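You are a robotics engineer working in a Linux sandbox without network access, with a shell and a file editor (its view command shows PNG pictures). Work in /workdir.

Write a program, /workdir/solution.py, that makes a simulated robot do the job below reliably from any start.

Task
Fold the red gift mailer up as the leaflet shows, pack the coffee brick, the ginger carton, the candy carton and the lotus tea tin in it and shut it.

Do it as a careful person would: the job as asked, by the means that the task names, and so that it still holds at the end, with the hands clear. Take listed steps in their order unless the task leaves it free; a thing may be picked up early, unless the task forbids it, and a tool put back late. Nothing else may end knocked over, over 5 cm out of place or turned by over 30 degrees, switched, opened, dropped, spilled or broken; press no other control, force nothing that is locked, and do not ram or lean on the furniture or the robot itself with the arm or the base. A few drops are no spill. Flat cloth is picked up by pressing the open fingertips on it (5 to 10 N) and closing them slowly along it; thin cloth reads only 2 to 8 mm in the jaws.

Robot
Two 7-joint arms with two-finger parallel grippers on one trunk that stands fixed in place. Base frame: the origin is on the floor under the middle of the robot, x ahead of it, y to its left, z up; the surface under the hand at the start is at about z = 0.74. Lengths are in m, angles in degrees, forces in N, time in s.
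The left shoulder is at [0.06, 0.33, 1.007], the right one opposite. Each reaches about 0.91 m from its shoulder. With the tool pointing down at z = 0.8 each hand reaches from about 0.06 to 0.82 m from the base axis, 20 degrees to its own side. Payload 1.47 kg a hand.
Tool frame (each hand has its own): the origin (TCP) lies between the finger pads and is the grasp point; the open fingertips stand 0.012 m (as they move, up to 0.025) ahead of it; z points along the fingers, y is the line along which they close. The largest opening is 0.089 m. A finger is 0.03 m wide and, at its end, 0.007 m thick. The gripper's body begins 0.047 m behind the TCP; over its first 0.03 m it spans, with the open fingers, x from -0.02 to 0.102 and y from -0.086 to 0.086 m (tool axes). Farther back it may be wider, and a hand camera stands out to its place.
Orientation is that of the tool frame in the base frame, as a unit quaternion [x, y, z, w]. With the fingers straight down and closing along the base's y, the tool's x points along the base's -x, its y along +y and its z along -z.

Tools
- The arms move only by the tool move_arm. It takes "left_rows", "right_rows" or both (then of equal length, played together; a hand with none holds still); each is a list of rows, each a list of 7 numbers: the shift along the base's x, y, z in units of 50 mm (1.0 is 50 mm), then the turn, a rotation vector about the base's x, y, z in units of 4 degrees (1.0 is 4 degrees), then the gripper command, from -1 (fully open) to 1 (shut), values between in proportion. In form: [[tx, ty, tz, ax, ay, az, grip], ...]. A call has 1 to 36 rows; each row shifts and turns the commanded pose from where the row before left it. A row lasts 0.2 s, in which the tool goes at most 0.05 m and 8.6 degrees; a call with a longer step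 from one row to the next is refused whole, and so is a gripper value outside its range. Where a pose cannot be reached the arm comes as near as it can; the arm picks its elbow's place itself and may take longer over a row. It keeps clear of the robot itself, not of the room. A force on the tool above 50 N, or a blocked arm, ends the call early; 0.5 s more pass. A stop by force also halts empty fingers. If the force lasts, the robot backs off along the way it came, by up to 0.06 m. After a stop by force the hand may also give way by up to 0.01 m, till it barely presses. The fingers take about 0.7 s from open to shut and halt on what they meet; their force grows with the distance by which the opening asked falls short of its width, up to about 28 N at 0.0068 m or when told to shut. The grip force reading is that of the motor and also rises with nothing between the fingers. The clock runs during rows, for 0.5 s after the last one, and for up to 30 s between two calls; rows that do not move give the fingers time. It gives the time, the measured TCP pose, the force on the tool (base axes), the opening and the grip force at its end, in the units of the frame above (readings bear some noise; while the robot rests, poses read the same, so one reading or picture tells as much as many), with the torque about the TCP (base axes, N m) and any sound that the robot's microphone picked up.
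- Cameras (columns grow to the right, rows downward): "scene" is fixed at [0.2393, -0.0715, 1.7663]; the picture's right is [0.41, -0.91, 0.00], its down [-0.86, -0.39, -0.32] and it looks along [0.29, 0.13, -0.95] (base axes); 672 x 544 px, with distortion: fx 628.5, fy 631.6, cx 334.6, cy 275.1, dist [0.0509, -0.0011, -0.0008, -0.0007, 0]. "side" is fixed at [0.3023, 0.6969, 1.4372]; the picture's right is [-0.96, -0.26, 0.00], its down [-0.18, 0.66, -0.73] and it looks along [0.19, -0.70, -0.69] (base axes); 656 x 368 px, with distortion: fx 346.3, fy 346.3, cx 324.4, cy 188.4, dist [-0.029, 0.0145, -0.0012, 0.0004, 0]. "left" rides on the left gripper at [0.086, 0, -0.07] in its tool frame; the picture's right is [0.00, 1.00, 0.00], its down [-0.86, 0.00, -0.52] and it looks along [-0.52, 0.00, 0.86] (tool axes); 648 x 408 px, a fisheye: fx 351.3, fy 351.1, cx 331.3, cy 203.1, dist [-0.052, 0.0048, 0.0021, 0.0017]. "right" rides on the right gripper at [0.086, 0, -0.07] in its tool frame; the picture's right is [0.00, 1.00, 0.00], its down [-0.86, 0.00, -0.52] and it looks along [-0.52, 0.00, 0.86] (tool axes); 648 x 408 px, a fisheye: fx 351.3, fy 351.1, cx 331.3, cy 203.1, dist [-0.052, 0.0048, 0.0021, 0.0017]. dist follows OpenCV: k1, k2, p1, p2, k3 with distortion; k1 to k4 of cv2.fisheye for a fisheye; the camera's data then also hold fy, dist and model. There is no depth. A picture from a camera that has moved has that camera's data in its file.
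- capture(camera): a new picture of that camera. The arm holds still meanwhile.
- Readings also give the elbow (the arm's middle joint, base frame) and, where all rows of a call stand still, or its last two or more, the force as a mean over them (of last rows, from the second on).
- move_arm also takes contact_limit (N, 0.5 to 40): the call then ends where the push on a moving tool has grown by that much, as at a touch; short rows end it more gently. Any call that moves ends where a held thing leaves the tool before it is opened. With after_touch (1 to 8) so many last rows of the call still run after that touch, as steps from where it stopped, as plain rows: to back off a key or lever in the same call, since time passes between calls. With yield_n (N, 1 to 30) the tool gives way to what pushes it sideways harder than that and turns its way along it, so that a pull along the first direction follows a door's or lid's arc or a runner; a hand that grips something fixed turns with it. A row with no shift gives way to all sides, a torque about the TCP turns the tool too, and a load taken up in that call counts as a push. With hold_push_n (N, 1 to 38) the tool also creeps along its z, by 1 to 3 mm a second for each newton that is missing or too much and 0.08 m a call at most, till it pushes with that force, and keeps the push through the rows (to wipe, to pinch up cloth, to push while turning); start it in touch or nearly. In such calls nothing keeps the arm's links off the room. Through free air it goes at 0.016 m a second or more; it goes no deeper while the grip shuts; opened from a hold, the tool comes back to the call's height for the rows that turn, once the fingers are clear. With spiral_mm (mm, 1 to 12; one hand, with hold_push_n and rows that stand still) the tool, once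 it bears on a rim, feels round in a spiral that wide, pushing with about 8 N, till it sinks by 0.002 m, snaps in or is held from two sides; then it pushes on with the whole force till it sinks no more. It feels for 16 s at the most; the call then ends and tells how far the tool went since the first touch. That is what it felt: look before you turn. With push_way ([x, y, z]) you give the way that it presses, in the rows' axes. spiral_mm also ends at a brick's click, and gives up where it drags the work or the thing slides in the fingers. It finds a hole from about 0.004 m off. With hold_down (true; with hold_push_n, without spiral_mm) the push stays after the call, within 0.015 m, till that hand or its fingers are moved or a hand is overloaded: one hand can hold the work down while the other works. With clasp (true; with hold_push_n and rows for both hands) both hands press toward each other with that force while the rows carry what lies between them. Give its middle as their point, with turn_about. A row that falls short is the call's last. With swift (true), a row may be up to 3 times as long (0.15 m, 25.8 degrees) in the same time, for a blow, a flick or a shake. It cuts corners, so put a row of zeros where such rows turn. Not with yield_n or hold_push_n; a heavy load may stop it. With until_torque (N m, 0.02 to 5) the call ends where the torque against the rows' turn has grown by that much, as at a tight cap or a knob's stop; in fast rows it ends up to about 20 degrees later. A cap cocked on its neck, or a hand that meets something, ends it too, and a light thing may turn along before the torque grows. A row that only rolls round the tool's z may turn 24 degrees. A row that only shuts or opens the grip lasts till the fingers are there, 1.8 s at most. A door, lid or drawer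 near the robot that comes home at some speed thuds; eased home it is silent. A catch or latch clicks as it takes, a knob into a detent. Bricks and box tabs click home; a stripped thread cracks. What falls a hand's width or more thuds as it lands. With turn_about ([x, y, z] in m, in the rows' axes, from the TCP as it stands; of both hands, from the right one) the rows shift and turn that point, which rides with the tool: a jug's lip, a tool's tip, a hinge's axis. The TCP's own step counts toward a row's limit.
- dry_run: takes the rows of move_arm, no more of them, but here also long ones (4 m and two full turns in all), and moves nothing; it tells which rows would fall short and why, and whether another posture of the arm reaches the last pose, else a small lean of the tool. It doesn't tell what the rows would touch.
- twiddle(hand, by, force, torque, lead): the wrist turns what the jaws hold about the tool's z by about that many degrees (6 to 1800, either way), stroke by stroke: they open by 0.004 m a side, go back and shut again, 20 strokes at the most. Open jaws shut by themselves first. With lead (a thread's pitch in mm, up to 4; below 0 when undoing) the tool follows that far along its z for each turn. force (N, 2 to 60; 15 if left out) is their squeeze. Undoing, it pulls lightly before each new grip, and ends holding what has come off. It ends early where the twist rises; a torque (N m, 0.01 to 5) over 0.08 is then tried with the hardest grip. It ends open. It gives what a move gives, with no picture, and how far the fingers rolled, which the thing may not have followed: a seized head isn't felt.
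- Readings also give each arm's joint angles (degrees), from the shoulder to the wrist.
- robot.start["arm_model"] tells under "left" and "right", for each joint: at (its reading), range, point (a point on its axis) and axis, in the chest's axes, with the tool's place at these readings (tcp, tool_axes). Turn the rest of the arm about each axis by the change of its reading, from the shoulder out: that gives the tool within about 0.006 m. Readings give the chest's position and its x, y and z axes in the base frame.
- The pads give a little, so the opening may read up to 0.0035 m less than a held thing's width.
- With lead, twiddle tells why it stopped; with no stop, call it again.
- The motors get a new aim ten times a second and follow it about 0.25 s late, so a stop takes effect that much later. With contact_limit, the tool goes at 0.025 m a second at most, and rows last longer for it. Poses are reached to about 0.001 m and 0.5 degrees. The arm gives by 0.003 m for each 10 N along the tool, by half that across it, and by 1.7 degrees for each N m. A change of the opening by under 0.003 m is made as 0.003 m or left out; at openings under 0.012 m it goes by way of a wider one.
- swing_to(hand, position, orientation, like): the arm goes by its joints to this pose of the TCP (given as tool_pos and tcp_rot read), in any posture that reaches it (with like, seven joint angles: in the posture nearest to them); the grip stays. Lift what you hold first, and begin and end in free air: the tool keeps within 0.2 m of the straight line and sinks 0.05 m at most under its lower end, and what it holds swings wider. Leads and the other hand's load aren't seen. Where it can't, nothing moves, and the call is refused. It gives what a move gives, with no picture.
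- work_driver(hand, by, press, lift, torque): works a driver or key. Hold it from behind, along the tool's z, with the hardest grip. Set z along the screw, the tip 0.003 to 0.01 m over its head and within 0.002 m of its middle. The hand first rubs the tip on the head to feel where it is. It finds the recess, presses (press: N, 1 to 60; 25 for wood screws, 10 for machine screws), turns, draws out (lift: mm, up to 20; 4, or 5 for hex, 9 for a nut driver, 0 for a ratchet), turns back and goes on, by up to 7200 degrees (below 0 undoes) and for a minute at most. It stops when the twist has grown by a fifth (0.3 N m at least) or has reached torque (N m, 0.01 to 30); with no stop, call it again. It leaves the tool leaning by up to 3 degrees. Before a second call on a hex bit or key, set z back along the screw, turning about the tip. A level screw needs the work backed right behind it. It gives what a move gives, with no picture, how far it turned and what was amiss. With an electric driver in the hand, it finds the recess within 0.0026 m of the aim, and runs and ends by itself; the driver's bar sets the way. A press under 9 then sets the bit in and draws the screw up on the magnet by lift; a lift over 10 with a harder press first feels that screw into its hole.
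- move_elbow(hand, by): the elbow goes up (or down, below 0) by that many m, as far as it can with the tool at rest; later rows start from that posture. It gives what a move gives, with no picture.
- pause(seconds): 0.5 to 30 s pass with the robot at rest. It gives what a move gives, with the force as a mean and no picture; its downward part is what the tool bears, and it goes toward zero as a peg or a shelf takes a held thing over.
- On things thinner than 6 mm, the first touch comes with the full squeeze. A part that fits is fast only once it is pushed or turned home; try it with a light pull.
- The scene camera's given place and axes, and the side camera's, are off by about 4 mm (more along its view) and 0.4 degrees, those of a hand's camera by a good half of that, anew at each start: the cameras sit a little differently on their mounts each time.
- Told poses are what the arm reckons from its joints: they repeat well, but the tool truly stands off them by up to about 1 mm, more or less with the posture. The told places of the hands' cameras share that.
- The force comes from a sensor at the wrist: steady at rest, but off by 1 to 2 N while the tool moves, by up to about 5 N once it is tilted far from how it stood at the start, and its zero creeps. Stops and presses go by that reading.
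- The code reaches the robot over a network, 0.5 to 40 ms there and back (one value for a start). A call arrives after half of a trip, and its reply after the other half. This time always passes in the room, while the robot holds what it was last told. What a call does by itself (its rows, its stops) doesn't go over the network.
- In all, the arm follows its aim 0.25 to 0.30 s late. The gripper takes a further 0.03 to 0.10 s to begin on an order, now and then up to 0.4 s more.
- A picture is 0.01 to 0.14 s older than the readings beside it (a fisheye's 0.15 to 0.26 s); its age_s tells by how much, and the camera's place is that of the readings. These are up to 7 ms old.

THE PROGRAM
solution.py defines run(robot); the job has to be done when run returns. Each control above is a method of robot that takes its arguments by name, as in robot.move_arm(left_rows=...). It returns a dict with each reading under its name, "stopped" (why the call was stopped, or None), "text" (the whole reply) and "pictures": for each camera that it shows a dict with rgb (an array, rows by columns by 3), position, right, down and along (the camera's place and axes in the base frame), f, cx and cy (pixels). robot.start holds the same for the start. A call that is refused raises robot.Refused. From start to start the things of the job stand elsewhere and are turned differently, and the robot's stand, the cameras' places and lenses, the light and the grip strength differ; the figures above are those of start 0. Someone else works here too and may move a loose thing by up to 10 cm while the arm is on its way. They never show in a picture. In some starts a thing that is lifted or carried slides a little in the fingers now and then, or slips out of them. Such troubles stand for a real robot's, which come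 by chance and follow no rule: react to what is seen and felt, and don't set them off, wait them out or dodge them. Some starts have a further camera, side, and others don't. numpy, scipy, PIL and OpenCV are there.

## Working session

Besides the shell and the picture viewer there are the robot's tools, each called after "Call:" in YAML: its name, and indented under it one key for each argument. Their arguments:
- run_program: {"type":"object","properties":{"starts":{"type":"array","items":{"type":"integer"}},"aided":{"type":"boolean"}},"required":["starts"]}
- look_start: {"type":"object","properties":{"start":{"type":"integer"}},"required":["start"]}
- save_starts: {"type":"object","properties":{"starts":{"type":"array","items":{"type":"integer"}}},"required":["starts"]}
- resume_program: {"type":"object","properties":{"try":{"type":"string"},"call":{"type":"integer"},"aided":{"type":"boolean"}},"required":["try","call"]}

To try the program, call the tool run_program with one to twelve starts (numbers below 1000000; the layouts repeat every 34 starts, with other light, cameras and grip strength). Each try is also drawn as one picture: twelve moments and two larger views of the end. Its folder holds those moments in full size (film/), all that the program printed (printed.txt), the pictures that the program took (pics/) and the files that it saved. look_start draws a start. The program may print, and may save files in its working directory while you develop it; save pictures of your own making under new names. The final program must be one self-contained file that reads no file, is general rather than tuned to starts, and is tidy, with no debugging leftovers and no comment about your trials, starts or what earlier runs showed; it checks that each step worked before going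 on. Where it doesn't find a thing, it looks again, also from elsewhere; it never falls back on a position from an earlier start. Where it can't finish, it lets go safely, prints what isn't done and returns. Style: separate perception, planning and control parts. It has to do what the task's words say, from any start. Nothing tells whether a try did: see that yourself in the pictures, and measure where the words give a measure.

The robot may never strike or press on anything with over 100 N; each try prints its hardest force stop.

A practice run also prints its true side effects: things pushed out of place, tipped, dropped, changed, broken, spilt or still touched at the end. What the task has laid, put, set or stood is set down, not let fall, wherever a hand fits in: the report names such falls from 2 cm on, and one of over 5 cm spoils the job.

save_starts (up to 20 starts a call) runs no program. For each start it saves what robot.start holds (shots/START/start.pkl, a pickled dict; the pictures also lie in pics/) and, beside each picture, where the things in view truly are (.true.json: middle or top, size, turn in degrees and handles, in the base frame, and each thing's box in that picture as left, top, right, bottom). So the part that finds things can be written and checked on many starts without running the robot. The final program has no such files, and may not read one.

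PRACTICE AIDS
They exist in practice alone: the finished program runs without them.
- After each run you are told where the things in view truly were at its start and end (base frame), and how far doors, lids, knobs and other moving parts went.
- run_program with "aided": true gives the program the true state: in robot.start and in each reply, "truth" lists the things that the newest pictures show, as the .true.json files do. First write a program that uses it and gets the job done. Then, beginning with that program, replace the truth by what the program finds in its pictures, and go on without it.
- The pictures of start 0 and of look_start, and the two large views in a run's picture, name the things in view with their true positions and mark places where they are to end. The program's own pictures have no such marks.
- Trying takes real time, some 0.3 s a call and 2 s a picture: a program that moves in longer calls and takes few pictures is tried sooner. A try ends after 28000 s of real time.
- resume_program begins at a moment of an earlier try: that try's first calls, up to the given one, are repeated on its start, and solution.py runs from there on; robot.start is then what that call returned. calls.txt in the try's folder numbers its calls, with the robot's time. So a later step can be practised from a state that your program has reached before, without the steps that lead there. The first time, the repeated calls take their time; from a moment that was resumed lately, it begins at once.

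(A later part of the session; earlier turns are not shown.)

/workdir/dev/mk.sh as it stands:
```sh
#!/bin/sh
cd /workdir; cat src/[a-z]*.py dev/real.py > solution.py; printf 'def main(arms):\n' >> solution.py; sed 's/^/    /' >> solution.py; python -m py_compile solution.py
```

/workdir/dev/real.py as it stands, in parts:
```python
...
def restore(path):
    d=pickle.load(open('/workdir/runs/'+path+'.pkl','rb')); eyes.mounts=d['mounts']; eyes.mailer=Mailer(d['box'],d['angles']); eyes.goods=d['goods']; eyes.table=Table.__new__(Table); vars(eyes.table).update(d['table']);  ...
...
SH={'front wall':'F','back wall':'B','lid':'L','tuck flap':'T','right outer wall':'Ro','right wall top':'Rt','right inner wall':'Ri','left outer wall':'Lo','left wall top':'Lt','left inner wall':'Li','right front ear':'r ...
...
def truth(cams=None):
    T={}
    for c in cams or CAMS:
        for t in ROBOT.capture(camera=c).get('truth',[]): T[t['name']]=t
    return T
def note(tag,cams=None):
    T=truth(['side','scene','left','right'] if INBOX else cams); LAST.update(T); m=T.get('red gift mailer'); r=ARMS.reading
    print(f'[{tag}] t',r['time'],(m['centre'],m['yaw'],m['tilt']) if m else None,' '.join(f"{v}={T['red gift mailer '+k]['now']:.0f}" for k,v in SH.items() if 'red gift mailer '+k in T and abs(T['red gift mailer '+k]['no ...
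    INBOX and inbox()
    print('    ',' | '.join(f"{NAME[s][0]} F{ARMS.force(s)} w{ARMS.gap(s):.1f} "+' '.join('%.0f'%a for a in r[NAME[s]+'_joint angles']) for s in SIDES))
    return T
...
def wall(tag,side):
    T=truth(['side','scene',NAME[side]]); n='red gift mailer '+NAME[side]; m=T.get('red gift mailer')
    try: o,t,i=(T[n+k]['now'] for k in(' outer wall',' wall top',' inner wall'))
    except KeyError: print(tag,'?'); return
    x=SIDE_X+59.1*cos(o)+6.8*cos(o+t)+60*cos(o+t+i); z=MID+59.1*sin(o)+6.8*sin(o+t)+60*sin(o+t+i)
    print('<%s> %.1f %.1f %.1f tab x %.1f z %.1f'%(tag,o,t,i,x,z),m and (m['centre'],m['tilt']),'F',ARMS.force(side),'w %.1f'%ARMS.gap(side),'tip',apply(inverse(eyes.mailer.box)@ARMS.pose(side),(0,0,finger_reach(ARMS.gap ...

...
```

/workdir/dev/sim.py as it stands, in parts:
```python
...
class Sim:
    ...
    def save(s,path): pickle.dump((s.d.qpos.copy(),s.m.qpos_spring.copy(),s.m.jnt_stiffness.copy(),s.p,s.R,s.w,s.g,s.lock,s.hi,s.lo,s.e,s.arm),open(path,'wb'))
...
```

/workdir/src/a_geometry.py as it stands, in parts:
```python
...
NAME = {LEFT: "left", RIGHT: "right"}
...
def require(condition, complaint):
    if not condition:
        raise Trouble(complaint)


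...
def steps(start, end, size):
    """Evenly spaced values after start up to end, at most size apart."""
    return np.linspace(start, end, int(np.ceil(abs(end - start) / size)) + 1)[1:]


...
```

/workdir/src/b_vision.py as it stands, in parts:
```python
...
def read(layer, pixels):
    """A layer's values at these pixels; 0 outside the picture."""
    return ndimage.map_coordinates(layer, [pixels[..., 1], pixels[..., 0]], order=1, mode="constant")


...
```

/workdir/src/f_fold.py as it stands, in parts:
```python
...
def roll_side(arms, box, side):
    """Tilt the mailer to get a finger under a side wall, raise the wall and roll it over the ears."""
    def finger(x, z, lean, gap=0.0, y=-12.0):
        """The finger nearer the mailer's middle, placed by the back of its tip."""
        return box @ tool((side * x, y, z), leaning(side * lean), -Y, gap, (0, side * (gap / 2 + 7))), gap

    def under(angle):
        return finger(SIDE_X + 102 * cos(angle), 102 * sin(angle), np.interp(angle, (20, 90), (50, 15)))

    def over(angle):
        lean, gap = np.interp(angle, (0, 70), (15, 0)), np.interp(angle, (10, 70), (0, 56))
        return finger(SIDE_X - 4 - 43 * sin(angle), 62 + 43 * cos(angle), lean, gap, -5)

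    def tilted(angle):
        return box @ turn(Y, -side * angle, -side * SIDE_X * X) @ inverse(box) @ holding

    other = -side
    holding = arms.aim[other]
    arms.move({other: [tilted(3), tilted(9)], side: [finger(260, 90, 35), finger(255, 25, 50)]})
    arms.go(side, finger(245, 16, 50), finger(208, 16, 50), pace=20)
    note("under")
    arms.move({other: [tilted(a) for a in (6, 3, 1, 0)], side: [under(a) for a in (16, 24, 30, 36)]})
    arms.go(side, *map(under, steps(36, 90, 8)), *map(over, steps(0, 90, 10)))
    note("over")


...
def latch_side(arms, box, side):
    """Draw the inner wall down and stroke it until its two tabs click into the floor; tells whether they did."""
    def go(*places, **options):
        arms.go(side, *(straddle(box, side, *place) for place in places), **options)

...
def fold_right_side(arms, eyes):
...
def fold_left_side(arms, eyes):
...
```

```bash
cd /workdir; sed -n '/KEPT s2/,/<stroked/p' runs/065_start62/log.txt | cut -c1-200 | head -40; echo; sed -n '1,/<pinched/p' runs/066_start62/log.txt | cut -c1-200; grep '^<' runs/065_start62/log.txt | cut -c1-140 | head -16
```

```text
KEPT s2 294.9
[back taken] t 301.6 ([0.487, 0.002, 0.742], -90.0, 0) F=81 B=82 L=-10 rf=88 rb=89
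     l F[-0.2  0.   0.4] w0.0 -88 78 112 125 -38 73 -50 | r F[ 0.2 -0.3  0.3] w2.7 -38 49 72 124 -75 52 -102
   see mailer [488.2   2.8 -90. ] err [ 1.2  0.8 -0. ] F=81(81) B=83(82) L=-11(-10) n 345 0.94
[ears pinched] t 309.1 ([0.487, 0.003, 0.742], -90.0, 0) rf=88 lf=90 rb=89 lb=90
     l F[-0.1 -0.2  0.6] w3.1 -42 73 85 119 -77 78 -106 | r F[-0.  -0.3  0.1] w2.7 -38 49 72 124 -75 52 -102
[pushed] t 317.0 ([0.488, 0.003, 0.741], -90.0, 0) F=81 B=82 L=-10 rf=88 lf=91 lb=91
     l F[-4.   1.4 12. ] w3.1 -42 73 85 119 -77 78 -106 | r F[-0.1  0.3  0.3] w30.0 -89 72 110 125 -32 70 -54
   see mailer [487.6   3.7 -90. ] err [-0.4  0.7  0. ] F=81(81) B=83(82) L=-12(-10) n 338 0.80
[pushed] t 318.6 ([0.488, 0.003, 0.741], -90.0, 0) F=86 B=86 L=-10 rf=88 lf=91 lb=91
     l F[-3.4  1.8 13.5] w3.1 -42 74 85 119 -78 78 -106 | r F[-0.2  0.3  0.2] w30.0 -89 72 110 125 -32 70 -54
   see mailer [487.6   3.8 -90. ] err [-0.4  0.8 -0. ] F=86(86) B=87(86) L=-11(-10) n 346 0.90
[relaxed] t 319.9 ([0.488, 0.002, 0.742], -90.0, 0) F=86 B=86 L=-10 rf=88 lf=90 lb=90
     l F[-0.4  0.1  1. ] w3.1 -42 73 84 119 -78 78 -106 | r F[-0.1  0.4  0.2] w30.0 -89 72 110 125 -32 70 -54
[under] t 324.3 ([0.488, 0.004, 0.757], -90.0, 8) B=85 Lo=8 lf=90 lb=90
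     l F[-0.7 -0.6  0.9] w2.7 -50 77 85 123 -79 71 -109 | r F[-0.4  0.3  0.1] w0.0 -90 100 76 132 -64 56 -152
[over] t 329.5 ([0.488, 0.002, 0.742], -90.0, 0) Ro=90 Rt=78 Ri=13 rf=90 lf=90 rb=90 lb=90
     l F[-0.4 -0.2  0.9] w3.1 -42 73 85 119 -78 78 -105 | r F[ 0.7 -0.3  2.1] w56.6 -41 63 86 118 -68 74 -107
   >> 334.1 stopped in row 5 (right hand): the held thing left the tool; the commanded pose is now the measured one
<nearly> 89.8 69.4 109.3 tab x 95.6 z 2.9 ([0.488, 0.003, 0.742], 0) F [-0.2 -1.2 -0.5] w 14.0 tip [98.5 -4.5  7.7] clicks 0
<stroked> 89.9 69.4 109.2 tab x 95.5 z 2.9 ([0.488, 0.001, 0.742], 0) F [0.2 2.4 1.8] w 14.4 tip [104.4  -5.1   5.3] clicks 0

[back taken] t 301.2 ([0.488, 0.003, 0.742], -91.0, 0) F=81 B=82 L=-10 rf=88 rb=89
     l F[-0.2  0.1  0.7] w0.0 -88 78 112 125 -38 73 -50 | r F[ 0.  -0.3  0.2] w2.7 -38 49 72 125 -76 52 -101
   see mailer [489.    3.8 -90.5] err [1.  0.8 0.5] F=81(81) B=83(82) L=-11(-10) n 352 0.95
[ears pinched] t 308.7 ([0.488, 0.003, 0.742], -91.0, 0) rf=88 lf=90 rb=89 lb=90
     l F[-0.1 -0.2  0.6] w2.7 -42 74 85 119 -78 78 -106 | r F[-0.  -0.2  0.1] w2.7 -38 49 72 124 -76 52 -101
[pushed] t 316.4 ([0.488, 0.004, 0.741], -91.0, 0) F=81 B=82 L=-10 rf=88 lf=91 lb=91
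     l F[-3.3  1.8 11.8] w3.1 -42 73 85 118 -78 78 -106 | r F[0.  0.3 0.1] w30.0 -89 72 110 126 -33 69 -53
   see mailer [488.5   4.4 -90.5] err [0.5 0.4 0.5] F=81(81) B=83(82) L=-12(-10) n 332 0.83
[pushed] t 318.1 ([0.488, 0.004, 0.741], -91.0, 0) F=86 B=87 L=-10 rf=88 lf=91 lb=91
     l F[-3.1  2.  13.3] w3.1 -42 74 84 119 -78 77 -106 | r F[-0.1  0.3  0.1] w30.0 -89 72 110 126 -33 69 -53
   see mailer [488.4   4.3 -90.5] err [0.4 0.3 0.5] F=86(86) B=87(87) L=-11(-10) n 335 0.88
[relaxed] t 319.4 ([0.489, 0.003, 0.742], -91.0, 0) F=86 B=87 L=-10 rf=88 lf=90 lb=90
     l F[-0.4  0.3  0.9] w3.1 -42 73 84 118 -78 77 -106 | r F[-0.1  0.3  0. ] w30.0 -89 72 110 126 -33 69 -53
[under] t 323.9 ([0.489, 0.004, 0.756], -91.0, 8) B=85 Lo=8 lf=90 lb=90
     l F[ 0.1 -0.5  0.9] w2.7 -50 78 86 122 -80 72 -109 | r F[-0.2  0.6 -0.1] w0.0 -91 100 76 132 -65 55 -151
[over] t 329.1 ([0.488, 0.003, 0.741], -91.0, 0) Ro=90 Rt=66 Ri=25 rf=90 lf=90 rb=90 lb=90
     l F[-0.8  0.3  0.7] w3.1 -42 73 84 118 -78 77 -106 | r F[ 0.3 -0.5  2.9] w56.6 -41 63 86 118 -67 74 -106
<nearly> 89.9 63.9 112.1 tab x 93.0 z 3.6 ([0.488, 0.004, 0.743], 1) F [-0.2 -2.  -0.4] w 13.3 tip [98.3 -5.6  7.3] clicks 0
<pinched> 90.2 64.5 115.3 tab x 96.9 z 3.4 ([0.488, 0.005, 0.743], 1) F [-0.2 -3.3 -0.6] w 9.4 tip [98.9 -5.8  7.7] clicks 0
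<nearly> 89.8 69.4 109.3 tab x 95.6 z 2.9 ([0.488, 0.003, 0.742], 0) F [-0.2 -1.2 -0.5] w 14.0 tip [98.5 -4.5  7.7] clicks 0
<stroked> 89.9 69.4 109.2 tab x 95.5 z 2.9 ([0.488, 0.001, 0.742], 0) F [0.2 2.4 1.8] w 14.4 tip [104.4  -5.1   5.3] clicks 0
<stroked> 89.8 69.6 108.4 tab x 94.8 z 2.9 ([0.488, 0.0, 0.742], 0) F [-0.2  3.   2.4] w 14.4 tip [104.9  -5.    6.4] clicks 0
<stroked> 89.7 69.7 107.0 tab x 93.5 z 3.0 ([0.488, 0.001, 0.742], 0) F [0.1 2.  1.6] w 14.4 tip [102.2  -4.6   5.1] clicks 0
<seated> 50.3 44.3 63.7 tab x 84.8 z 75.8 ([0.488, 0.002, 0.742], 0) F [ 0.3 -0.3  0.1] w 0.0 tip [98.7 -4.8 77.6] clicks 0
<nearly> 89.7 69.6 107.0 tab x 93.4 z 3.0 ([0.488, 0.003, 0.743], 0) F [ 0.1 -1.6 -0.3] w 12.9 tip [99.1 -5.2  7.4] clicks 0
<stroked> 89.8 69.6 107.8 tab x 94.2 z 2.9 ([0.487, -0.001, 0.742], 0) F [0.5 2.8 1.7] w 12.5 tip [103.9  -5.    5.6] clicks 0
<stroked> 89.8 69.6 108.0 tab x 94.4 z 2.9 ([0.487, -0.002, 0.742], 0) F [0.2 2.9 2. ] w 12.5 tip [105.2  -4.7   6.1] clicks 0
<stroked> 89.7 69.6 107.4 tab x 93.8 z 3.0 ([0.488, 0.0, 0.742], 0) F [0.1 0.8 2.4] w 12.5 tip [102.3  -4.4   4.8] clicks 0
<seated> 49.0 44.3 63.7 tab x 86.5 z 76.2 ([0.487, 0.0, 0.742], 0) F [ 0.1 -0.1  0.2] w 0.0 tip [99.4 -5.2 77.8] clicks 0
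<nearly> 89.7 69.6 107.3 tab x 93.7 z 3.0 ([0.487, 0.002, 0.743], 0) F [-0.4 -2.5 -0.6] w 12.5 tip [99.7 -4.9  7.5] clicks 0
<stroked> 89.8 69.6 107.9 tab x 94.3 z 2.9 ([0.487, -0.001, 0.742], 0) F [-0.1  2.7  1.5] w 11.7 tip [103.9  -4.8   5.4] clicks 0
<stroked> 89.8 69.6 108.0 tab x 94.4 z 2.9 ([0.487, -0.002, 0.742], 0) F [0.1 3.  0.6] w 11.7 tip [105.4  -5.4   5.4] clicks 0
<stroked> 89.8 69.6 108.0 tab x 94.4 z 2.9 ([0.488, 0.0, 0.742], 0) F [-0.3  0.   1.4] w 11.7 tip [102.2  -4.9   5.1] clicks 0
<seated> 50.2 44.3 63.7 tab x 84.9 z 75.8 ([0.488, 0.0, 0.742], 0) F [ 0.2 -0.1 -0.2] w 0.0 tip [98.5 -5.  77.6] clicks 0
<nearly> 12.1 34.6 51.4 tab x 157.3 z 78.1 ([0.487, 0.071, 0.742], 0) F [ 0.1 -0.2 -0.3] w 12.5 tip [98.2 -5.4  8. ] clicks 0
```

```bash
cd /workdir; sed -n 286,300p runs/066_start62/calls.txt | cut -c1-150; ls runs/065_start62/pics | sed -n 1,400p | awk -F_ '$1>=245 && $1<=262' | grep png | tr '\n' ' '; sed -n 246,262p runs/065_start62/calls.txt | cut -c1-150; cat runs/066_start62/pics/291_side.json | head -c 600
```

```text
286 348.8 s capture
287 348.8 s capture
288 350.8 s move_arm
289 353.2 s move_arm
290 355.5 s move_arm
291 357.1 s move_arm
292 357.1 s capture
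293 357.1 s capture
294 357.2 s capture
295 358.4 s move_arm
296 358.4 s capture
297 358.4 s capture
298 358.4 s capture
299 359.6 s move_arm
300 359.6 s capture
245_scene.png 250_side.png 251_scene.png 252_left.png 253_right.png 254_scene.png 259_side.png 260_scene.png 246 319.9 s move_arm
247 320.0 s capture
248 320.0 s capture
249 323.2 s move_arm
250 324.3 s move_arm
251 324.4 s capture
252 325.7 s move_arm
253 329.5 s move_arm
254 329.5 s capture
255 331.9 s move_arm
256 334.1 s move_arm
257 335.1 s move_arm
258 335.1 s capture
259 335.2 s capture
260 335.2 s capture
261 337.0 s move_arm
262 338.7 s move_arm
{"position": [0.1862, -1.2667, 1.9187], "right": [0.9536, -0.3012, 0.0], "down": [-0.1911, -0.6049, -0.773], "along": [0.2329, 0.7371, -0.6344], "f": 485.1, "cx": 324.4, "cy": 188.4, "fy": 485.1, "dist": [-0.029, 0.0145, -0.0012, 0.0004, 0], "model": "radial", "age_s": 0.112}
```

```bash
cd /workdir; ls runs/066_start62/pics | grep png | tr '\n' ' ' | cut -c1-700; echo; ls runs/065_start62/pics | grep png | tr '\n' ' '| cut -c1-1500; python - <<'E'
from PIL import Image
a=Image.open('runs/066_start62/pics/293_right.png'); b=Image.open('runs/066_start62/pics/292_scene.png')
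W=Image.new('RGB',(1330,560)); W.paste(a,(0,0)); W.paste(b,(655,0)); W.save('view/t1.png')
E
```

```text
249_right.png 255_side.png 256_scene.png 257_left.png 258_right.png 259_scene.png 264_side.png 265_scene.png 271_side.png 272_left.png 273_right.png 274_scene.png 276_side.png 277_left.png 278_right.png 279_scene.png 281_side.png 282_scene.png 285_side.png 288_side.png 291_side.png 292_scene.png 293_right.png 295_side.png 296_scene.png 297_right.png 299_side.png 300_scene.png 301_right.png 303_side.png 304_scene.png 305_right.png 307_side.png 308_scene.png 309_right.png 311_side.png 312_scene.png 313_right.png 322_side.png 323_scene.png 324_right.png 329_side.png 330_scene.png 331_right.png 333_side.png 334_scene.png 335_right.png 337_side.png 338_scene.png 339_right.png 341_side.png 342_sce

000_left.png 000_right.png 000_scene.png 000_side.png 012_left.png 013_right.png 014_scene.png 016_left.png 017_right.png 020_left.png 021_right.png 024_left.png 029_left.png 038_right.png 043_right.png 053_right.png 058_right.png 072_left.png 073_right.png 074_scene.png 077_scene.png 079_scene.png 086_left.png 087_right.png 088_scene.png 091_scene.png 093_scene.png 099_left.png 100_right.png 101_scene.png 106_left.png 107_right.png 108_scene.png 110_left.png 111_right.png 114_left.png 115_right.png 137_side.png 142_side.png 147_side.png 150_side.png 156_side.png 162_side.png 167_left.png 168_right.png 169_scene.png 172_side.png 176_side.png 183_scene.png 184_side.png 188_scene.png 189_side.png 194_left.png 195_right.png 196_scene.png 205_side.png 206_scene.png 210_side.png 213_side.png 214_scene.png 227_side.png 228_scene.png 232_side.png 234_side.png 235_scene.png 241_left.png 242_right.png 243_scene.png 244_side.png 245_scene.png 250_side.png 251_scene.png 252_left.png 253_right.png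 254_scene.png 259_side.png 260_scene.png 266_side.png 267_left.png 268_right.png 269_scene.png 271_side.png 272_left.png 273_right.png 274_scene.png 276_side.png 277_scene.png 280_side.png 283_side.png 287_side.png 288_scene.png 289_right.png 292_side.png 293_scene.png 294_right.png 297_side.png 298_scene.png 299_right.png 302_side.png 303_scene.png 304_right.png 314_side.png 315_scene.png 316_right.png 321_side.png 322_scene.png 323_right.png 327_side.png 328_scene.png 329_right.png 332_side.p
```

View /workdir/view/t1.png

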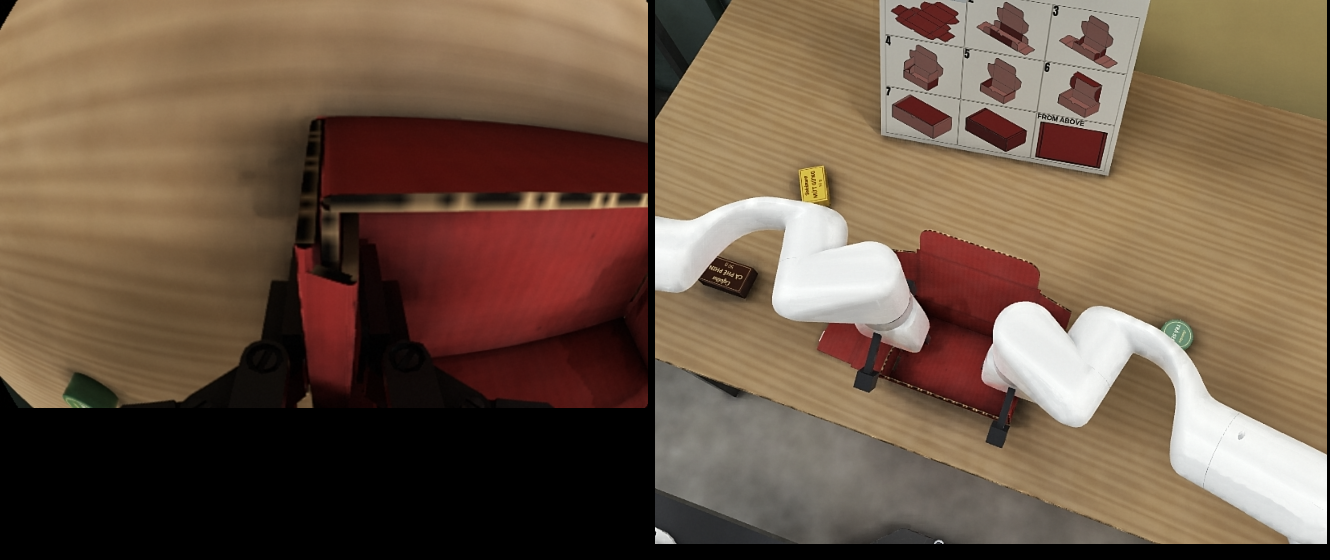

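```bash
cd /workdir; python - <<'E'
import re
s=open('dev/real.py').read()
s=s.replace("T=truth(['side','scene',NAME[side]]); n=","T=truth(['side','scene','left','right']); n=")
s=s.replace("m and (m['centre'],m['tilt']),'F',","' '.join('%s=%.1f'%(SH[k],T['red gift mailer '+k]['now']) for k in ('front wall','back wall',NAME[side]+' front ear',NAME[side]+' back ear') if 'red gift mailer '+k in T),m and (m['centre'],m['tilt']),'F',")
open('dev/real.py','w').write(s)
s=open('src/f_fold.py').read()
s=s.replace('''    arms.go(side, *map(under, steps(36, 90, 8)), *map(over, steps(0, 90, 10)))
    note("over")''','''    arms.go(side, *map(under, steps(36, 90, 8)), *map(over, steps(0, 90, 10)))
    wall("over", side)''')
open('src/f_fold.py','w').write(s)
E
cat dev/mk.sh; sh dev/mk.sh <<'EOF'
def main(arms):
    restore('065_start62/s2')
    global fold_side
    def fold_side(arms, box, side):
        roll_side(arms, box, side)
        require(latch_side(arms, box, side),'no latch')
    fold_right_side(arms,eyes); fold_left_side(arms,eyes)
EOF
```

```text
#!/bin/sh
cd /workdir; cat src/[a-z]*.py dev/real.py > solution.py; printf 'def main(arms):\n' >> solution.py; sed 's/^/    /' >> solution.py; python -m py_compile solution.py
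```

Call:
resume_program:
  try: "065_start62"
  call: 213
  aided: true

```text
start 62: the program ran to its end; ended at 295 s after 0 calls; force stops 0; side effects: none; picture: runs/067_start62/film.png
truly, at the start (base frame, m): red gift mailer middle [0.552, 0.091, 0.741], turned -86.0 degrees; coffee brick middle [0.502, 0.396, 0.753], turned 123.0 degrees; red gift mailer inside top [0.556, 0.091, 0.743], turned -86.0 degrees; ginger carton middle [0.7, 0.356, 0.752], turned 31.0 degrees; candy carton middle [0.494, -0.384, 0.751], turned 148.0 degrees; lotus tea tin middle [0.726, -0.164, 0.753], turned -67.0 degrees; red gift mailer right front ear middle [0.473, -0.042, 0.741], turned to -0.0 degrees (shut 90.0, open 0.0); red gift mailer right wall top middle [0.565, -0.074, 0.741], turned to 0.0 degrees (shut 90.0, open 0.0); red gift mailer right inner wall middle [0.567, -0.107, 0.741], turned to 0.0 degrees (shut 90.0, open 0.0); red gift mailer right outer wall middle [0.562, -0.042, 0.741], turned to -0.0 degrees (shut 90.0, open 0.0); red gift mailer left front ear middle [0.454, 0.21, 0.741], turned to -0.0 degrees (shut 90.0, open 0.0); red gift mailer front wall middle [0.462, 0.084, 0.741], turned to 0.0 degrees (shut 90.0, open 0.0); red gift mailer right back ear middle [0.65, -0.029, 0.741], turned to 0.0 degrees (shut 90.0, open 0.0); red gift mailer left wall top middle [0.539, 0.256, 0.741], turned to 0.0 degrees (shut 90.0, open 0.0); red gift mailer left outer wall middle [0.542, 0.224, 0.741], turned to -0.0 degrees (shut 90.0, open 0.0); red gift mailer left inner wall middle [0.537, 0.288, 0.741], turned to 0.0 degrees (shut 90.0, open 0.0)
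truly, at the end (base frame, m): red gift mailer middle [0.486, 0.002, 0.741], turned -90.0 degrees; coffee brick middle [0.5, 0.419, 0.753], turned 90.0 degrees; red gift mailer inside top [0.49, 0.002, 0.743], turned -90.0 degrees; ginger carton middle [0.7, 0.356, 0.752], turned 31.0 degrees; candy carton middle [0.495, -0.42, 0.751], turned 90.0 degrees; lotus tea tin middle [0.643, -0.305, 0.753], turned 172.0 degrees; red gift mailer left lid wing middle [0.598, 0.117, 0.848], turned to 0.1 degrees (shut 90.0, open 0.0); red gift mailer right front ear middle [0.448, -0.098, 0.774], turned to 88.6 degrees (shut 90.0, open 0.0); red gift mailer right inner wall middle [0.487, -0.196, 0.742], turned to -0.0 degrees (shut 90.0, open 0.0); red gift mailer right wall top middle [0.487, -0.163, 0.742], turned to 0.1 degrees (shut 90.0, open 0.0); red gift mailer right lid wing middle [0.599, -0.111, 0.848], turned to 0.6 degrees (shut 90.0, open 0.0); red gift mailer left inner wall middle [0.485, 0.201, 0.742], turned to -0.0 degrees (shut 90.0, open 0.0); red gift mailer right outer wall middle [0.487, -0.131, 0.742], turned to 0.5 degrees (shut 90.0, open 0.0); red gift mailer right back ear middle [0.532, -0.099, 0.777], turned to 86.6 degrees (shut 90.0, open 0.0); red gift mailer left front ear middle [0.447, 0.102, 0.774], turned to 89.9 degrees (shut 90.0, open 0.0); red gift mailer left back ear middle [0.531, 0.104, 0.777], turned to 86.7 degrees (shut 90.0, open 0.0)
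truly, parts that move: red gift mailer right front ear turns from 90 (shut) to 0 (open) degrees: -0 at the start, -28.6 to 156.5 on the way, 88.6 at the end; red gift mailer right wall top turns from 90 (shut) to 0 (open) degrees: 0 at the start, 0 to 0.1 on the way, 0.1 at the end; red gift mailer right inner wall turns from 90 (shut) to 0 (open) degrees: 0 at the start, 0 to 0 on the way, -0 at the end; red gift mailer right outer wall turns from 90 (shut) to 0 (open) degrees: -0 at the start, -0 to 0.9 on the way, 0.5 at the end; red gift mailer left front ear turns from 90 (shut) to 0 (open) degrees: -0 at the start, -6.8 to 158.2 on the way, 89.9 at the end; red gift mailer front wall turns from 90 (shut) to 0 (open) degrees: 0 at the start, 0 to 139.5 on the way, 80.8 at the end; red gift mailer right back ear turns from 90 (shut) to 0 (open) degrees: 0 at the start, -5.8 to 152.5 on the way, 86.6 at the end; red gift mailer left wall top turns from 90 (shut) to 0 (open) degrees: 0 at the start, 0 to 0.2 on the way, 0.1 at the end
```

```bash
cd /workdir; grep -v '^     ' runs/067_start62/log.txt | cut -c1-200
```

```text
(no output)
```

```bash
cd /workdir; sh dev/mk.sh <<'EOF'
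restore('065_start62/s2')
global fold_side
def fold_side(arms, box, side):
    roll_side(arms, box, side)
    require(latch_side(arms, box, side),'no latch')
fold_right_side(arms,eyes); fold_left_side(arms,eyes)
EOF
tail -8 solution.py
```

```text
    builtins.print('done')
def main(arms):
    restore('065_start62/s2')
    global fold_side
    def fold_side(arms, box, side):
        roll_side(arms, box, side)
        require(latch_side(arms, box, side),'no latch')
    fold_right_side(arms,eyes); fold_left_side(arms,eyes)
```

Call:
resume_program:
  try: "065_start62"
  call: 213
  aided: true

```text
start 62: the program ran to its end; ended at 397 s after 157 calls; force stops 0; side effects: none; picture: runs/068_start62/film.png
truly, at the start (base frame, m): red gift mailer middle [0.552, 0.091, 0.741], turned -86.0 degrees; coffee brick middle [0.502, 0.396, 0.753], turned 123.0 degrees; red gift mailer inside top [0.556, 0.091, 0.743], turned -86.0 degrees; ginger carton middle [0.7, 0.356, 0.752], turned 31.0 degrees; candy carton middle [0.494, -0.384, 0.751], turned 148.0 degrees; lotus tea tin middle [0.726, -0.164, 0.753], turned -67.0 degrees; red gift mailer right front ear middle [0.473, -0.042, 0.741], turned to -0.0 degrees (shut 90.0, open 0.0); red gift mailer right wall top middle [0.565, -0.074, 0.741], turned to 0.0 degrees (shut 90.0, open 0.0); red gift mailer right inner wall middle [0.567, -0.107, 0.741], turned to 0.0 degrees (shut 90.0, open 0.0); red gift mailer right outer wall middle [0.562, -0.042, 0.741], turned to -0.0 degrees (shut 90.0, open 0.0); red gift mailer left front ear middle [0.454, 0.21, 0.741], turned to -0.0 degrees (shut 90.0, open 0.0); red gift mailer front wall middle [0.462, 0.084, 0.741], turned to 0.0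 degrees (shut 90.0, open 0.0); red gift mailer right back ear middle [0.65, -0.029, 0.741], turned to 0.0 degrees (shut 90.0, open 0.0); red gift mailer left wall top middle [0.539, 0.256, 0.741], turned to 0.0 degrees (shut 90.0, open 0.0); red gift mailer left outer wall middle [0.542, 0.224, 0.741], turned to -0.0 degrees (shut 90.0, open 0.0); red gift mailer left inner wall middle [0.537, 0.288, 0.741], turned to 0.0 degrees (shut 90.0, open 0.0)
truly, at the end (base frame, m): red gift mailer middle [0.536, -0.001, 0.741], turned -90.0 degrees; coffee brick middle [0.5, 0.419, 0.753], turned 90.0 degrees; red gift mailer inside top [0.54, -0.001, 0.743], turned -90.0 degrees; ginger carton middle [0.7, 0.356, 0.752], turned 31.0 degrees; candy carton middle [0.495, -0.42, 0.751], turned 90.0 degrees; lotus tea tin middle [0.643, -0.305, 0.753], turned 172.0 degrees; red gift mailer left lid wing middle [0.608, 0.113, 0.86], turned to 0.1 degrees (shut 90.0, open 0.0); red gift mailer right lid wing middle [0.609, -0.114, 0.86], turned to 0.6 degrees (shut 90.0, open 0.0); red gift mailer right wall top middle [0.536, -0.101, 0.8], turned to 92.0 degrees (shut 90.0, open 0.0); red gift mailer left wall top middle [0.536, 0.1, 0.8], turned to 92.9 degrees (shut 90.0, open 0.0); red gift mailer right outer wall middle [0.536, -0.104, 0.771], turned to 89.5 degrees (shut 90.0, open 0.0); red gift mailer left outer wall middle [0.536, 0.103, 0.771], turned to 89.5 degrees (shut 90.0, open 0.0); red gift mailer right inner wall middle [0.536, -0.097, 0.771], turned to 87.3 degrees (shut 90.0, open 0.0); red gift mailer left inner wall middle [0.536, 0.096, 0.771], turned to 86.4 degrees (shut 90.0, open 0.0); red gift mailer tuck flap middle [0.624, 0.0, 0.942], turned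 to -0.0 degrees (shut 90.0, open 0.0); red gift mailer lid middle [0.608, 0.0, 0.858], turned to -9.9 degrees (shut 90.0, open 0.0)
truly, parts that move: red gift mailer right front ear turns from 90 (shut) to 0 (open) degrees: -0 at the start, -0 to 90.1 on the way, 89.5 at the end; red gift mailer right wall top turns from 90 (shut) to 0 (open) degrees: 0 at the start, 0 to 98.2 on the way, 92 at the end; red gift mailer right inner wall turns from 90 (shut) to 0 (open) degrees: 0 at the start, 0 to 109.6 on the way, 87.3 at the end; red gift mailer right outer wall turns from 90 (shut) to 0 (open) degrees: -0 at the start, -0 to 90.5 on the way, 89.5 at the end; red gift mailer left front ear turns from 90 (shut) to 0 (open) degrees: -0 at the start, -0 to 91.3 on the way, 89.5 at the end; red gift mailer front wall turns from 90 (shut) to 0 (open) degrees: 0 at the start, 0 to 88.4 on the way, 88.3 at the end; red gift mailer right back ear turns from 90 (shut) to 0 (open) degrees: 0 at the start, 0 to 90.1 on the way, 89.5 at the end; red gift mailer left wall top turns from 90 (shut) to 0 (open) degrees: 0 at the start, 0 to 98.3 on the way, 92.9 at the end
```

```bash
cd /workdir; grep -v '^     ' runs/068_start62/log.txt | cut -c1-200
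```

```text
[back taken] t 301.2 ([0.488, 0.002, 0.741], -90.0, 0) F=81 B=82 L=-10 rf=88 rb=90
   see mailer [488.6   3.2 -90. ] err [ 0.6  0.2 -0. ] F=81(81) B=82(82) L=-11(-10) n 352 0.93
[ears pinched] t 308.7 ([0.488, 0.003, 0.742], -90.0, 0) rf=88 lf=90 rb=90 lb=90
[pushed] t 316.2 ([0.488, 0.003, 0.741], -90.0, 0) F=81 B=82 L=-10 rf=88 lf=91 lb=91
   see mailer [488.1   3.4 -90.3] err [ 0.1  0.4 -0.3] F=81(81) B=83(82) L=-12(-10) n 346 0.87
[pushed] t 317.8 ([0.488, 0.003, 0.741], -90.0, 0) F=85 B=86 L=-10 rf=88 lf=91 lb=91
   see mailer [488.1   3.5 -90.3] err [ 0.1  0.5 -0.3] F=85(85) B=87(86) L=-11(-10) n 328 0.87
[pushed] t 319.2 ([0.488, 0.003, 0.741], -90.0, 0) F=88 B=89 L=-10 rf=88 lf=91 lb=91
   see mailer [488.1   3.4 -90.3] err [ 0.1  0.4 -0.3] F=88(88) B=90(89) L=-12(-10) n 390 0.92
[relaxed] t 320.6 ([0.488, 0.002, 0.742], -90.0, 0) F=88 B=89 L=-10 rf=88 lf=90 lb=90
[under] t 325.1 ([0.489, 0.004, 0.757], -90.0, 8) B=89 Lo=8 lf=90 lb=90
<over> 89.9 78.9 11.5 tab x 36.7 z 61.5 rf=89.6 rb=89.6 ([0.489, 0.002, 0.741], 0) F [0.5 0.  2. ] w 55.8 tip [91.4 -4.3 62.8] clicks 0
<nearly> 89.4 72.0 101.4 tab x 90.0 z 3.1 rf=89.5 rb=89.5 ([0.489, 0.001, 0.742], 0) F [-0.2  0.9 -0.2] w 15.6 tip [98.9 -4.2  7.5] clicks 0
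<pinched> 90.0 70.5 109.6 tab x 97.0 z 2.7 rf=89.6 rb=89.6 ([0.489, 0.004, 0.742], 0) F [-0.4 -2.5 -0.8] w 9.4 tip [99.6 -4.5  7.8] clicks 0
<drawn> 90.0 70.5 109.6 tab x 97.0 z 2.7 rf=89.6 rb=89.6 ([0.489, 0.0, 0.743], 1) F [-0.5  2.3 -1.2] w 9.7 tip [103.3  -5.3   9.4] clicks 0
<eased> 89.9 72.8 107.3 tab x 96.9 z 2.5 rf=89.6 rb=89.6 ([0.489, 0.001, 0.742], 0) F [ 0.3  1.8 -0.5] w 14.0 tip [104.8  -5.1   9.1] clicks 0
<stroked> 89.7 77.8 102.5 tab x 97.0 z 1.9 rf=89.5 rb=89.6 ([0.489, 0.001, 0.741], 0) F [0.4 2.8 2. ] w 14.0 tip [104.9  -4.6   4.5] clicks 0
<opened> 89.6 77.9 101.3 tab x 95.8 z 1.9 rf=89.5 rb=89.5 ([0.489, 0.002, 0.741], 0) F [ 0.  -0.3  0.1] w 28.1 tip [100.3  -5.2   5.2] clicks 0
KEYS [('heard', 'click, click')]
   >> 350.0 heard: click, click
<seated> 89.5 92.7 86.6 tab x 95.8 z 0.2 rf=89.5 rb=89.5 ([0.489, 0.002, 0.742], 0) F [ 0.3 -0.2 -0.2] w 0.0 tip [99.6 -5.3 78.1] clicks 2
[under] t 363.1 ([0.489, 0.001, 0.757], -90.0, 8) F=88 Ro=90 Rt=93 Ri=87 rf=90 rb=90
<over> 89.0 79.7 11.8 tab x 37.7 z 61.2 lf=89.9 lb=89.5 ([0.49, 0.003, 0.742], 0) F [-0.3 -0.9  2.8] w 56.2 tip [-91.9  -4.   62.9] clicks 2
<nearly> 89.4 71.9 101.6 tab x 90.1 z 3.1 lf=89.5 lb=89.5 ([0.49, 0.004, 0.742], 0) F [-0.2 -3.1  0.9] w 15.6 tip [-98.2  -4.4   8.1] clicks 2
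<pinched> 90.0 70.1 110.0 tab x 97.0 z 2.8 lf=89.6 lb=89.6 ([0.49, 0.003, 0.742], 0) F [ 0.2 -1.   0.5] w 9.4 tip [-99.6  -4.7   7.4] clicks 2
<drawn> 90.0 69.8 110.2 tab x 96.9 z 2.8 lf=89.6 lb=89.6 ([0.489, 0.006, 0.743], 0) F [ 0.2 -4.8 -0.1] w 9.4 tip [-102.6   -5.5    9.3] clicks 2
<eased> 89.8 73.7 106.5 tab x 97.0 z 2.4 lf=89.6 lb=89.6 ([0.49, 0.004, 0.742], 0) F [-0.3 -3.   0.8] w 14.8 tip [-103.8   -5.     9.2] clicks 2
<stroked> 89.7 79.1 101.3 tab x 97.0 z 1.8 lf=89.5 lb=89.5 ([0.49, 0.004, 0.742], 0) F [-0.5 -4.2  3.1] w 14.8 tip [-104.1   -4.4    4.6] clicks 2
<opened> 89.6 79.1 100.1 tab x 95.8 z 1.8 lf=89.5 lb=89.5 ([0.489, 0.003, 0.742], 0) F [-0.2 -0.2  0.7] w 28.1 tip [-99.6  -4.2   4.3] clicks 2
   >> 384.3 heard: click, click
<seated> 89.5 92.9 86.4 tab x 95.8 z 0.2 lf=89.5 ([0.489, 0.004, 0.742], 0) F [ 0.1 -0.1  0.7] w 0.0 tip [-99.4  -5.1  77.9] clicks 4
   see mailer [536.3   0.2 -89.9] err [0.3 1.2 0.1] L=-10(-10) n 592 0.94
[tray] t 396.4 ([0.536, -0.001, 0.741], -90.0, 0) L=-10 Ro=90 Rt=92 Ri=87 Lo=90 Lt=93 Li=86
   likeliest ('outer', -1) (90, 45, 10) [   0.  -481.8 -785.5]
   likeliest ('outer', 1) (90, 45, 10) [   0.  -494.1 -845.8]
```

```bash
cd /workdir; cat src/d_goods.py src/f_pack.py src/h_job.py
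```

```text
# ======================================================================================
# Planning: moving the goods
# ======================================================================================

SHOULDER = {side: np.array([60.0, -side * 330.0, 1007.0]) for side in SIDES}
GRIP_HEIGHT = 12.0
HOVER, OVER_GOODS, OVER_WALL = 75.0, 42.0, 75.0
LEAFLET_LEAN = 0.35


def side_of(place):
    return LEFT if place[1, 3] > 0 else RIGHT


def stretch(pose, side):
    """The distance from the shoulder to the wrist."""
    return np.linalg.norm(apply(pose, (0, 0, -247)) - SHOULDER[side])


def hand_points(pose, gap):
    """Points on the outside of a hand: fingers, linkage, camera and body."""
    tip = finger_reach(gap)
    blocks = ((-15, 15, gap / 2, gap / 2 + 13, tip - 38, tip), (-14, 14, 0, gap / 2 + 45, -72, tip - 50),
              (70, 103, 0, 16, -97, -63), (-55, 45, 0, 45, -220, -80))
    return apply(pose, [(x, side * y, z) for x0, x1, y0, y1, z0, z1 in blocks
                        for x in np.linspace(x0, x1, 3) for y in (y0, y1) for z in (z0, z1) for side in SIDES])


def distance_to(points, place, size):
    """How far the nearest of the points is from a block that stands at a place."""
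    local = np.abs(apply(inverse(place), points) - (0, 0, size[2] / 2)) - np.divide(size, 2)
    return np.linalg.norm(np.maximum(local, 0), axis=-1).min()


def leaflet_clearance(table, points):
    return np.min(table.from_leaflet(points) + LEAFLET_LEAN * (points[:, 2] - TABLE))


class Grip:
    """A way to hold one of the goods: the closing direction and the hand's lean in the thing's own frame."""

    def __init__(self, name, direction, lean):
        self.name, self.direction, self.lean = name, direction, lean
        self.width = GOODS[name][1 if direction % 180 else 0]
        self.opening = min(FULL_GAP, self.width + 24)
        self.pose = turn(Z, direction) @ tool((0, 0, GRIP_HEIGHT + max(0, lean - 20) / 8), leaning(0, lean), -Y, self.width)

    def is_held(self, arms, side):
        return arms.holds(side, self.width - 1)

    def margin(self, eyes, place, side):
        """The room that the hand has to spare at a place, below 0 if it can't go there."""
        pose = place @ self.pose
        if not -10 <= bearing(pose, side) < 230:
            return -np.inf
        points = hand_points(pose, self.opening)
        rooms = [distance_to(points, eyes.goods[name], GOODS[name]) - 4 for name in eyes.goods if name != self.name]
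        rooms += [eyes.mailer.clearance(points) - 2, leaflet_clearance(eyes.table, points) - 15]
        return min(*rooms, 700 - stretch(pose, side), 15)


def any_grips(name):
    directions = range(0, 360, 30 if name == "lotus tea tin" else 90)
    return [Grip(name, direction, lean) for direction in directions for lean in (0, -12, 12, -25, 25, 40)]


def packing_grips(name):
    if name == "candy carton":
        return [Grip(name, direction, 0) for direction in (90, 270)]
    return [Grip(name, direction, -12) for direction in range(0, 360, 30 if name == "lotus tea tin" else 180)]


def best_grip(eyes, grips, side):
    """The grip with most room, narrow and upright if possible; None if none fits."""
    place = eyes.goods[grips[0].name]
    margins = {grip: grip.margin(eyes, place, side) for grip in grips}
    return max((grip for grip in grips if margins[grip] >= 0), default=None,
               key=lambda grip: margins[grip] - 0.2 * (grip.width + abs(grip.lean))
               - 0.02 * abs(bearing(place @ grip.pose, side) - 60))


def halfway(start, goal, side):
    """The pose midway between two others, with the wrist turning the way that its joint allows."""
    twist = turn(Z, -side * (bearing(goal, side) - bearing(start, side)) / 2)
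    return blend(moved_to(twist @ start, start[:3, 3]), moved_to(inverse(twist) @ goal, goal[:3, 3]), 0.5)


def take(arms, eyes, grips, side):
    """Look at one of the goods from above and grip it; None if none of these grips fits."""
    name = grips[0].name
    for _ in range(8):
        grip = best_grip(eyes, grips, side)
        if grip is None:
            return None
        hover = raised(eyes.goods[name] @ grip.pose, HOVER)
        arms.go(side, (halfway(arms.aim[side], hover, side), grip.opening), hover, settle=1)
        views = eyes.look(side)
        if not (eyes.confirm_goods(name, views) or eyes.find_goods(name, views, eyes.goods[name])):
            arms.go(side, raised(hover, 170))
            seek_goods(arms, eyes, name, side)
            continue
        place = min((eyes.goods[name] @ turn(Z, angle) for angle in (0, 180)), key=lambda place: apart(place @ grip.pose, hover))
        eyes.goods[name], pose = place, place @ grip.pose
        if apart(raised(pose, HOVER), hover) > 25 or grip.margin(eyes, place, side) < -3:
            continue
        arms.go(side, (raised(pose, 24), grip.opening), pace=25, settle=1)
        if not arms.feel({side: pose}, 4):
            arms.grip({side: grip.width - 6})
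            note("gripped " + name, [NAME[side]])
            if grip.is_held(arms, side):
                return grip
            arms.grip({side: grip.opening})
        arms.go(side, raised(pose, HOVER))
    raise Trouble(f"the {name} could not be gripped")


def seek_goods(arms, eyes, name, side):
    """Look for one of the goods from above where it last was, then from all over the table."""
    last = eyes.goods.get(name)
    stands = [] if last is None else [(side, min(last[0, 3], 620), last[1, 3], last)]
    for hand, x, y, near in stands + [(hand, x, -hand * 380, None) for hand in (side, -side) for x in (400, 600)]:
        views = []
        for ahead, direction in ((-40, -X), (0, hand * Y - X), (0, hand * Y)):
            stand = tool((x + ahead, y, TABLE + 260), -Z, direction, FULL_GAP)
            arms.go(hand, (halfway(arms.aim[hand], stand, hand), FULL_GAP), stand, settle=1)
            views += eyes.look(hand)
            if eyes.find_goods(name, views, near):
                return
    raise Trouble(f"the {name} was not found")


def carry(arms, eyes, grip, side, *path):
    """Take one of the goods along a path; tells whether it stayed in the fingers."""
    try:
        arms.go(side, *path, pace=30, settle=1, carrying=True)
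        if grip.is_held(arms, side):
            return True
    except Slipped:
        pass
    eyes.goods[grip.name] = on_table(*arms.aim[side][:2, 3], 0)
    arms.grip({side: grip.width + 6})
    arms.go(side, raised(arms.aim[side], 90))
    return False


def set_down(arms, grip, side, pose, opening):
    """Lower a held thing until it stands and let go of it; where it catches on the way, try a little to each side."""
    def lower(goal):
        arms.feel({side: raised(goal, -6)}, 3)
        log("set down at", apply(inverse(pose), arms.pose(side)[:3, 3]), arms.force(side))
        return arms.pose(side)[2, 3] - goal[2, 3] if grip.is_held(arms, side) else 0.0

    height = lower(pose)
    for aside in (-4 * Y, 4 * X, -4 * X, 4 * Y, 0 * X):
        if height < 11:
            break
        arms.go(side, raised(arms.aim[side], 8), raised(shift(*aside) @ pose, height + 8), pace=8, settle=1)
        height = lower(shift(*aside) @ pose)
    require(height < 30, f"there is no room to set the {grip.name} down")
    arms.grip({side: opening})
    arms.go(side, raised(arms.aim[side], 28), pace=15)
    arms.go(side, raised(pose, HOVER + 15))


def free_spots(eyes, name, side, taken):
    """Places for one of the goods that are clear of the taken ground and the other things, the handiest first."""
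    good = (ndimage.distance_transform_edt(~taken) * CELL > 58) & (eyes.table.inland > 50) & (eyes.table.room > 80)
    good &= (np.linalg.norm((GRID - SHOULDER[side])[..., :2], axis=2) < 660) & (GRID[..., 0] > 300) & (side * GRID[..., 1] < 0)
    for other, place in eyes.goods.items():
        good &= (np.linalg.norm(GRID - place[:3, 3], axis=2) > 115) | (other == name)
    spots = GRID[good]
    effort = np.linalg.norm(spots - eyes.goods[name][:3, 3], axis=1) + 0.5 * np.linalg.norm(spots - (480, -side * 300, TABLE), axis=1)
    return spots[np.argsort(effort)]


def park(arms, eyes, name, taken):
    """Move one of the goods to free ground, lying as it will in the mailer; tells whether a grip fitted."""
    side = side_of(eyes.goods[name])
    grip = take(arms, eyes, any_grips(name), side)
    if grip is None:
        return False
    start = eyes.goods[name]
    yaws = [90 - grip.direction] if name == "lotus tea tin" else [-90, 90]
    places = (on_table(*spot[:2], yaw) for spot in free_spots(eyes, name, side, taken) for yaw in yaws + [yaws[0] + 180])
    goal = next((place for place in places if grip.margin(eyes, place, side) > 8
                 and any(later.margin(eyes, place, side) > 8 for later in packing_grips(name))), start)
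    way = np.linspace(start[:3, 3], goal[:3, 3], 30)
    crosses = any(distance_to(way, eyes.goods[other], GOODS[other]) < 75 for other in eyes.goods if other != name)
    height = OVER_WALL if eyes.mailer.contains(start[:3, 3]) else OVER_GOODS if crosses else 12
    here, there = raised(start @ grip.pose, height), raised(goal @ grip.pose, height)
    if carry(arms, eyes, grip, side, here, halfway(here, there, side), there, raised(goal @ grip.pose, 8)):
        set_down(arms, grip, side, goal @ grip.pose, grip.opening)
        eyes.goods[name] = goal
    else:
        seek_goods(arms, eyes, name, side)
    return True


# ======================================================================================
# Planning: packing
# ======================================================================================

# Where the goods go on the mailer's floor, in an order that leaves the fingers room.
SLOTS = {
    "coffee brick": (-34.5, -24.5),
    "candy carton": (48.5, -17.5),
    "ginger carton": (38.5, 30.5),
    "lotus tea tin": (-48.0, 29.5),
}


def slot(box, name):
    return box @ shift(*SLOTS[name], CARD)


def in_slot(box, grip, side):
    """The tool pose that holds one of the goods in its slot."""
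    direction = 180 + 90 * side if grip.name == "candy carton" else 0
    return slot(box, grip.name) @ turn(Z, direction - grip.direction) @ grip.pose


def look_inside(arms, eyes, name, side):
    """Look into the mailer for one of the goods; tells whether it can stay as it lies."""
    box, last = eyes.mailer.box, eyes.goods[name]
    stand = box @ tool((side * 100, -20, 175), leaning(side * 35), -side * X)
    arms.go(side, (halfway(arms.aim[side], stand, side), 0), stand, settle=1)
    views = eyes.look(side)
    note("put " + name, [NAME[side]]); inbox()
    eyes.goods[name] = slot(box, name)
    if eyes.sees_packed(name, views):
        return True
    if eyes.find_goods(name, views, box):
        return False
    if eyes.sees_inside(name, views):
        return True
    eyes.goods[name] = last
    arms.go(side, raised(stand, 90))
    seek_goods(arms, eyes, name, side)
    return False


def try_packing(arms, eyes, name, side):
    """Take one of the goods round the lid and set it in its slot; tells whether it is packed."""
    def outside(pose):
        x, y, z = apply(inverse(box), pose[:3, 3])
        return moved_to(pose, apply(box, (side * max(side * x, 290), -30 if inside else min(y, 120), z)))

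    box, inside = eyes.mailer.box, eyes.mailer.contains(eyes.goods[name][:3, 3])
    gate = box @ tool((side * 300, -60, 160), -Z, side * -0.5 * X - Y)
    arms.go(side, halfway(arms.aim[side], gate, side))
    arms.stand({side: gate})
    grip = take(arms, eyes, packing_grips(name), side)
    if grip is None:
        if park(arms, eyes, name, ground_needed(TRAY, TRAY)):
            return False
        require(inside, f"no grip fits the {name}")
        return True
    lifted = raised(arms.aim[side], OVER_WALL if inside else OVER_GOODS)
    gate = moved_to(in_slot(box, grip, side), apply(box, (side * 270, -50, lifted[2, 3] - TABLE)))
    if carry(arms, eyes, grip, side, lifted, outside(lifted), halfway(outside(lifted), gate, side), gate):
        slide = slide_in_hand(eyes.look(side), name, arms.pose(side), inverse(grip.pose))
        inhand(grip, side)
        box = eyes.find_mailer(eyes.look(-side, scene=True), {"lid": 4}).box
        goal = shift(*-slide * unit(in_slot(box, grip, side)[:3, 0] * (1, 1, 0))) @ in_slot(box, grip, side)
        above = raised(goal, OVER_WALL - CARD)
        if carry(arms, eyes, grip, side, raised(gate, above[2, 3] - gate[2, 3]), above, raised(goal, 30)):
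            set_down(arms, grip, side, goal, grip.width + 6)
            eyes.goods[name] = slot(box, name)
    if inside or distance_to(eyes.goods[name][None, :3, 3], box, (2 * SIDE_X, 2 * WALL_Y, WALL_HEIGHT)) < 50:
        return look_inside(arms, eyes, name, side)
    seek_goods(arms, eyes, name, side)
    return False


def pack(arms, eyes, name):
    for _ in range(6):
        side = side_of(eyes.goods[name])
        packed = try_packing(arms, eyes, name, side)
        above, watch = raised(arms.aim[side], 40), before(eyes.mailer.box, side)
        arms.go(side, above, halfway(above, watch, side), watch)
        if packed:
            return
    raise Trouble(f"the {name} could not be packed")


# ======================================================================================
# The job
# ======================================================================================

STEPS = {
    "fold the front and back walls up": stand_walls,
    "turn the four ears in": turn_ears_in,
    "fold the right side wall": fold_right_side,
    "fold the left side wall": fold_left_side,
    **{f"pack the {name}": partial(pack, name=name) for name in SLOTS},
    "tuck the lid's flaps in": tuck_flaps_in,
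    "press the lid shut": press_lid_shut,
}


def carry_out(arms, eyes, step):
    """Do a step, starting it anew from a fresh look if it goes wrong; tells whether it got done."""
    for attempt in range(3):
        try:
            if attempt and eyes.mailer and eyes.mailer.angles:
                arms.move({side: [halfway(arms.aim[side], before(eyes.mailer.box, side), side)] for side in SIDES})
                look_over(arms, eyes, WALLS)
            step(arms, eyes)
            return True
        except (Trouble, arms.robot.Refused) as trouble:
            print("Trouble:", trouble)
            note("trouble", ["side", "scene"])
            arms.withdraw()
    return False


def run(robot):
    arms = Arms(robot)
    eyes = Eyes(robot, arms)
    for index, step in enumerate(STEPS.values()):
        if not carry_out(arms, eyes, step):
            print("Not done:", "; ".join(list(STEPS)[index:]))
            return
    print("The mailer is folded, packed and shut.")
```

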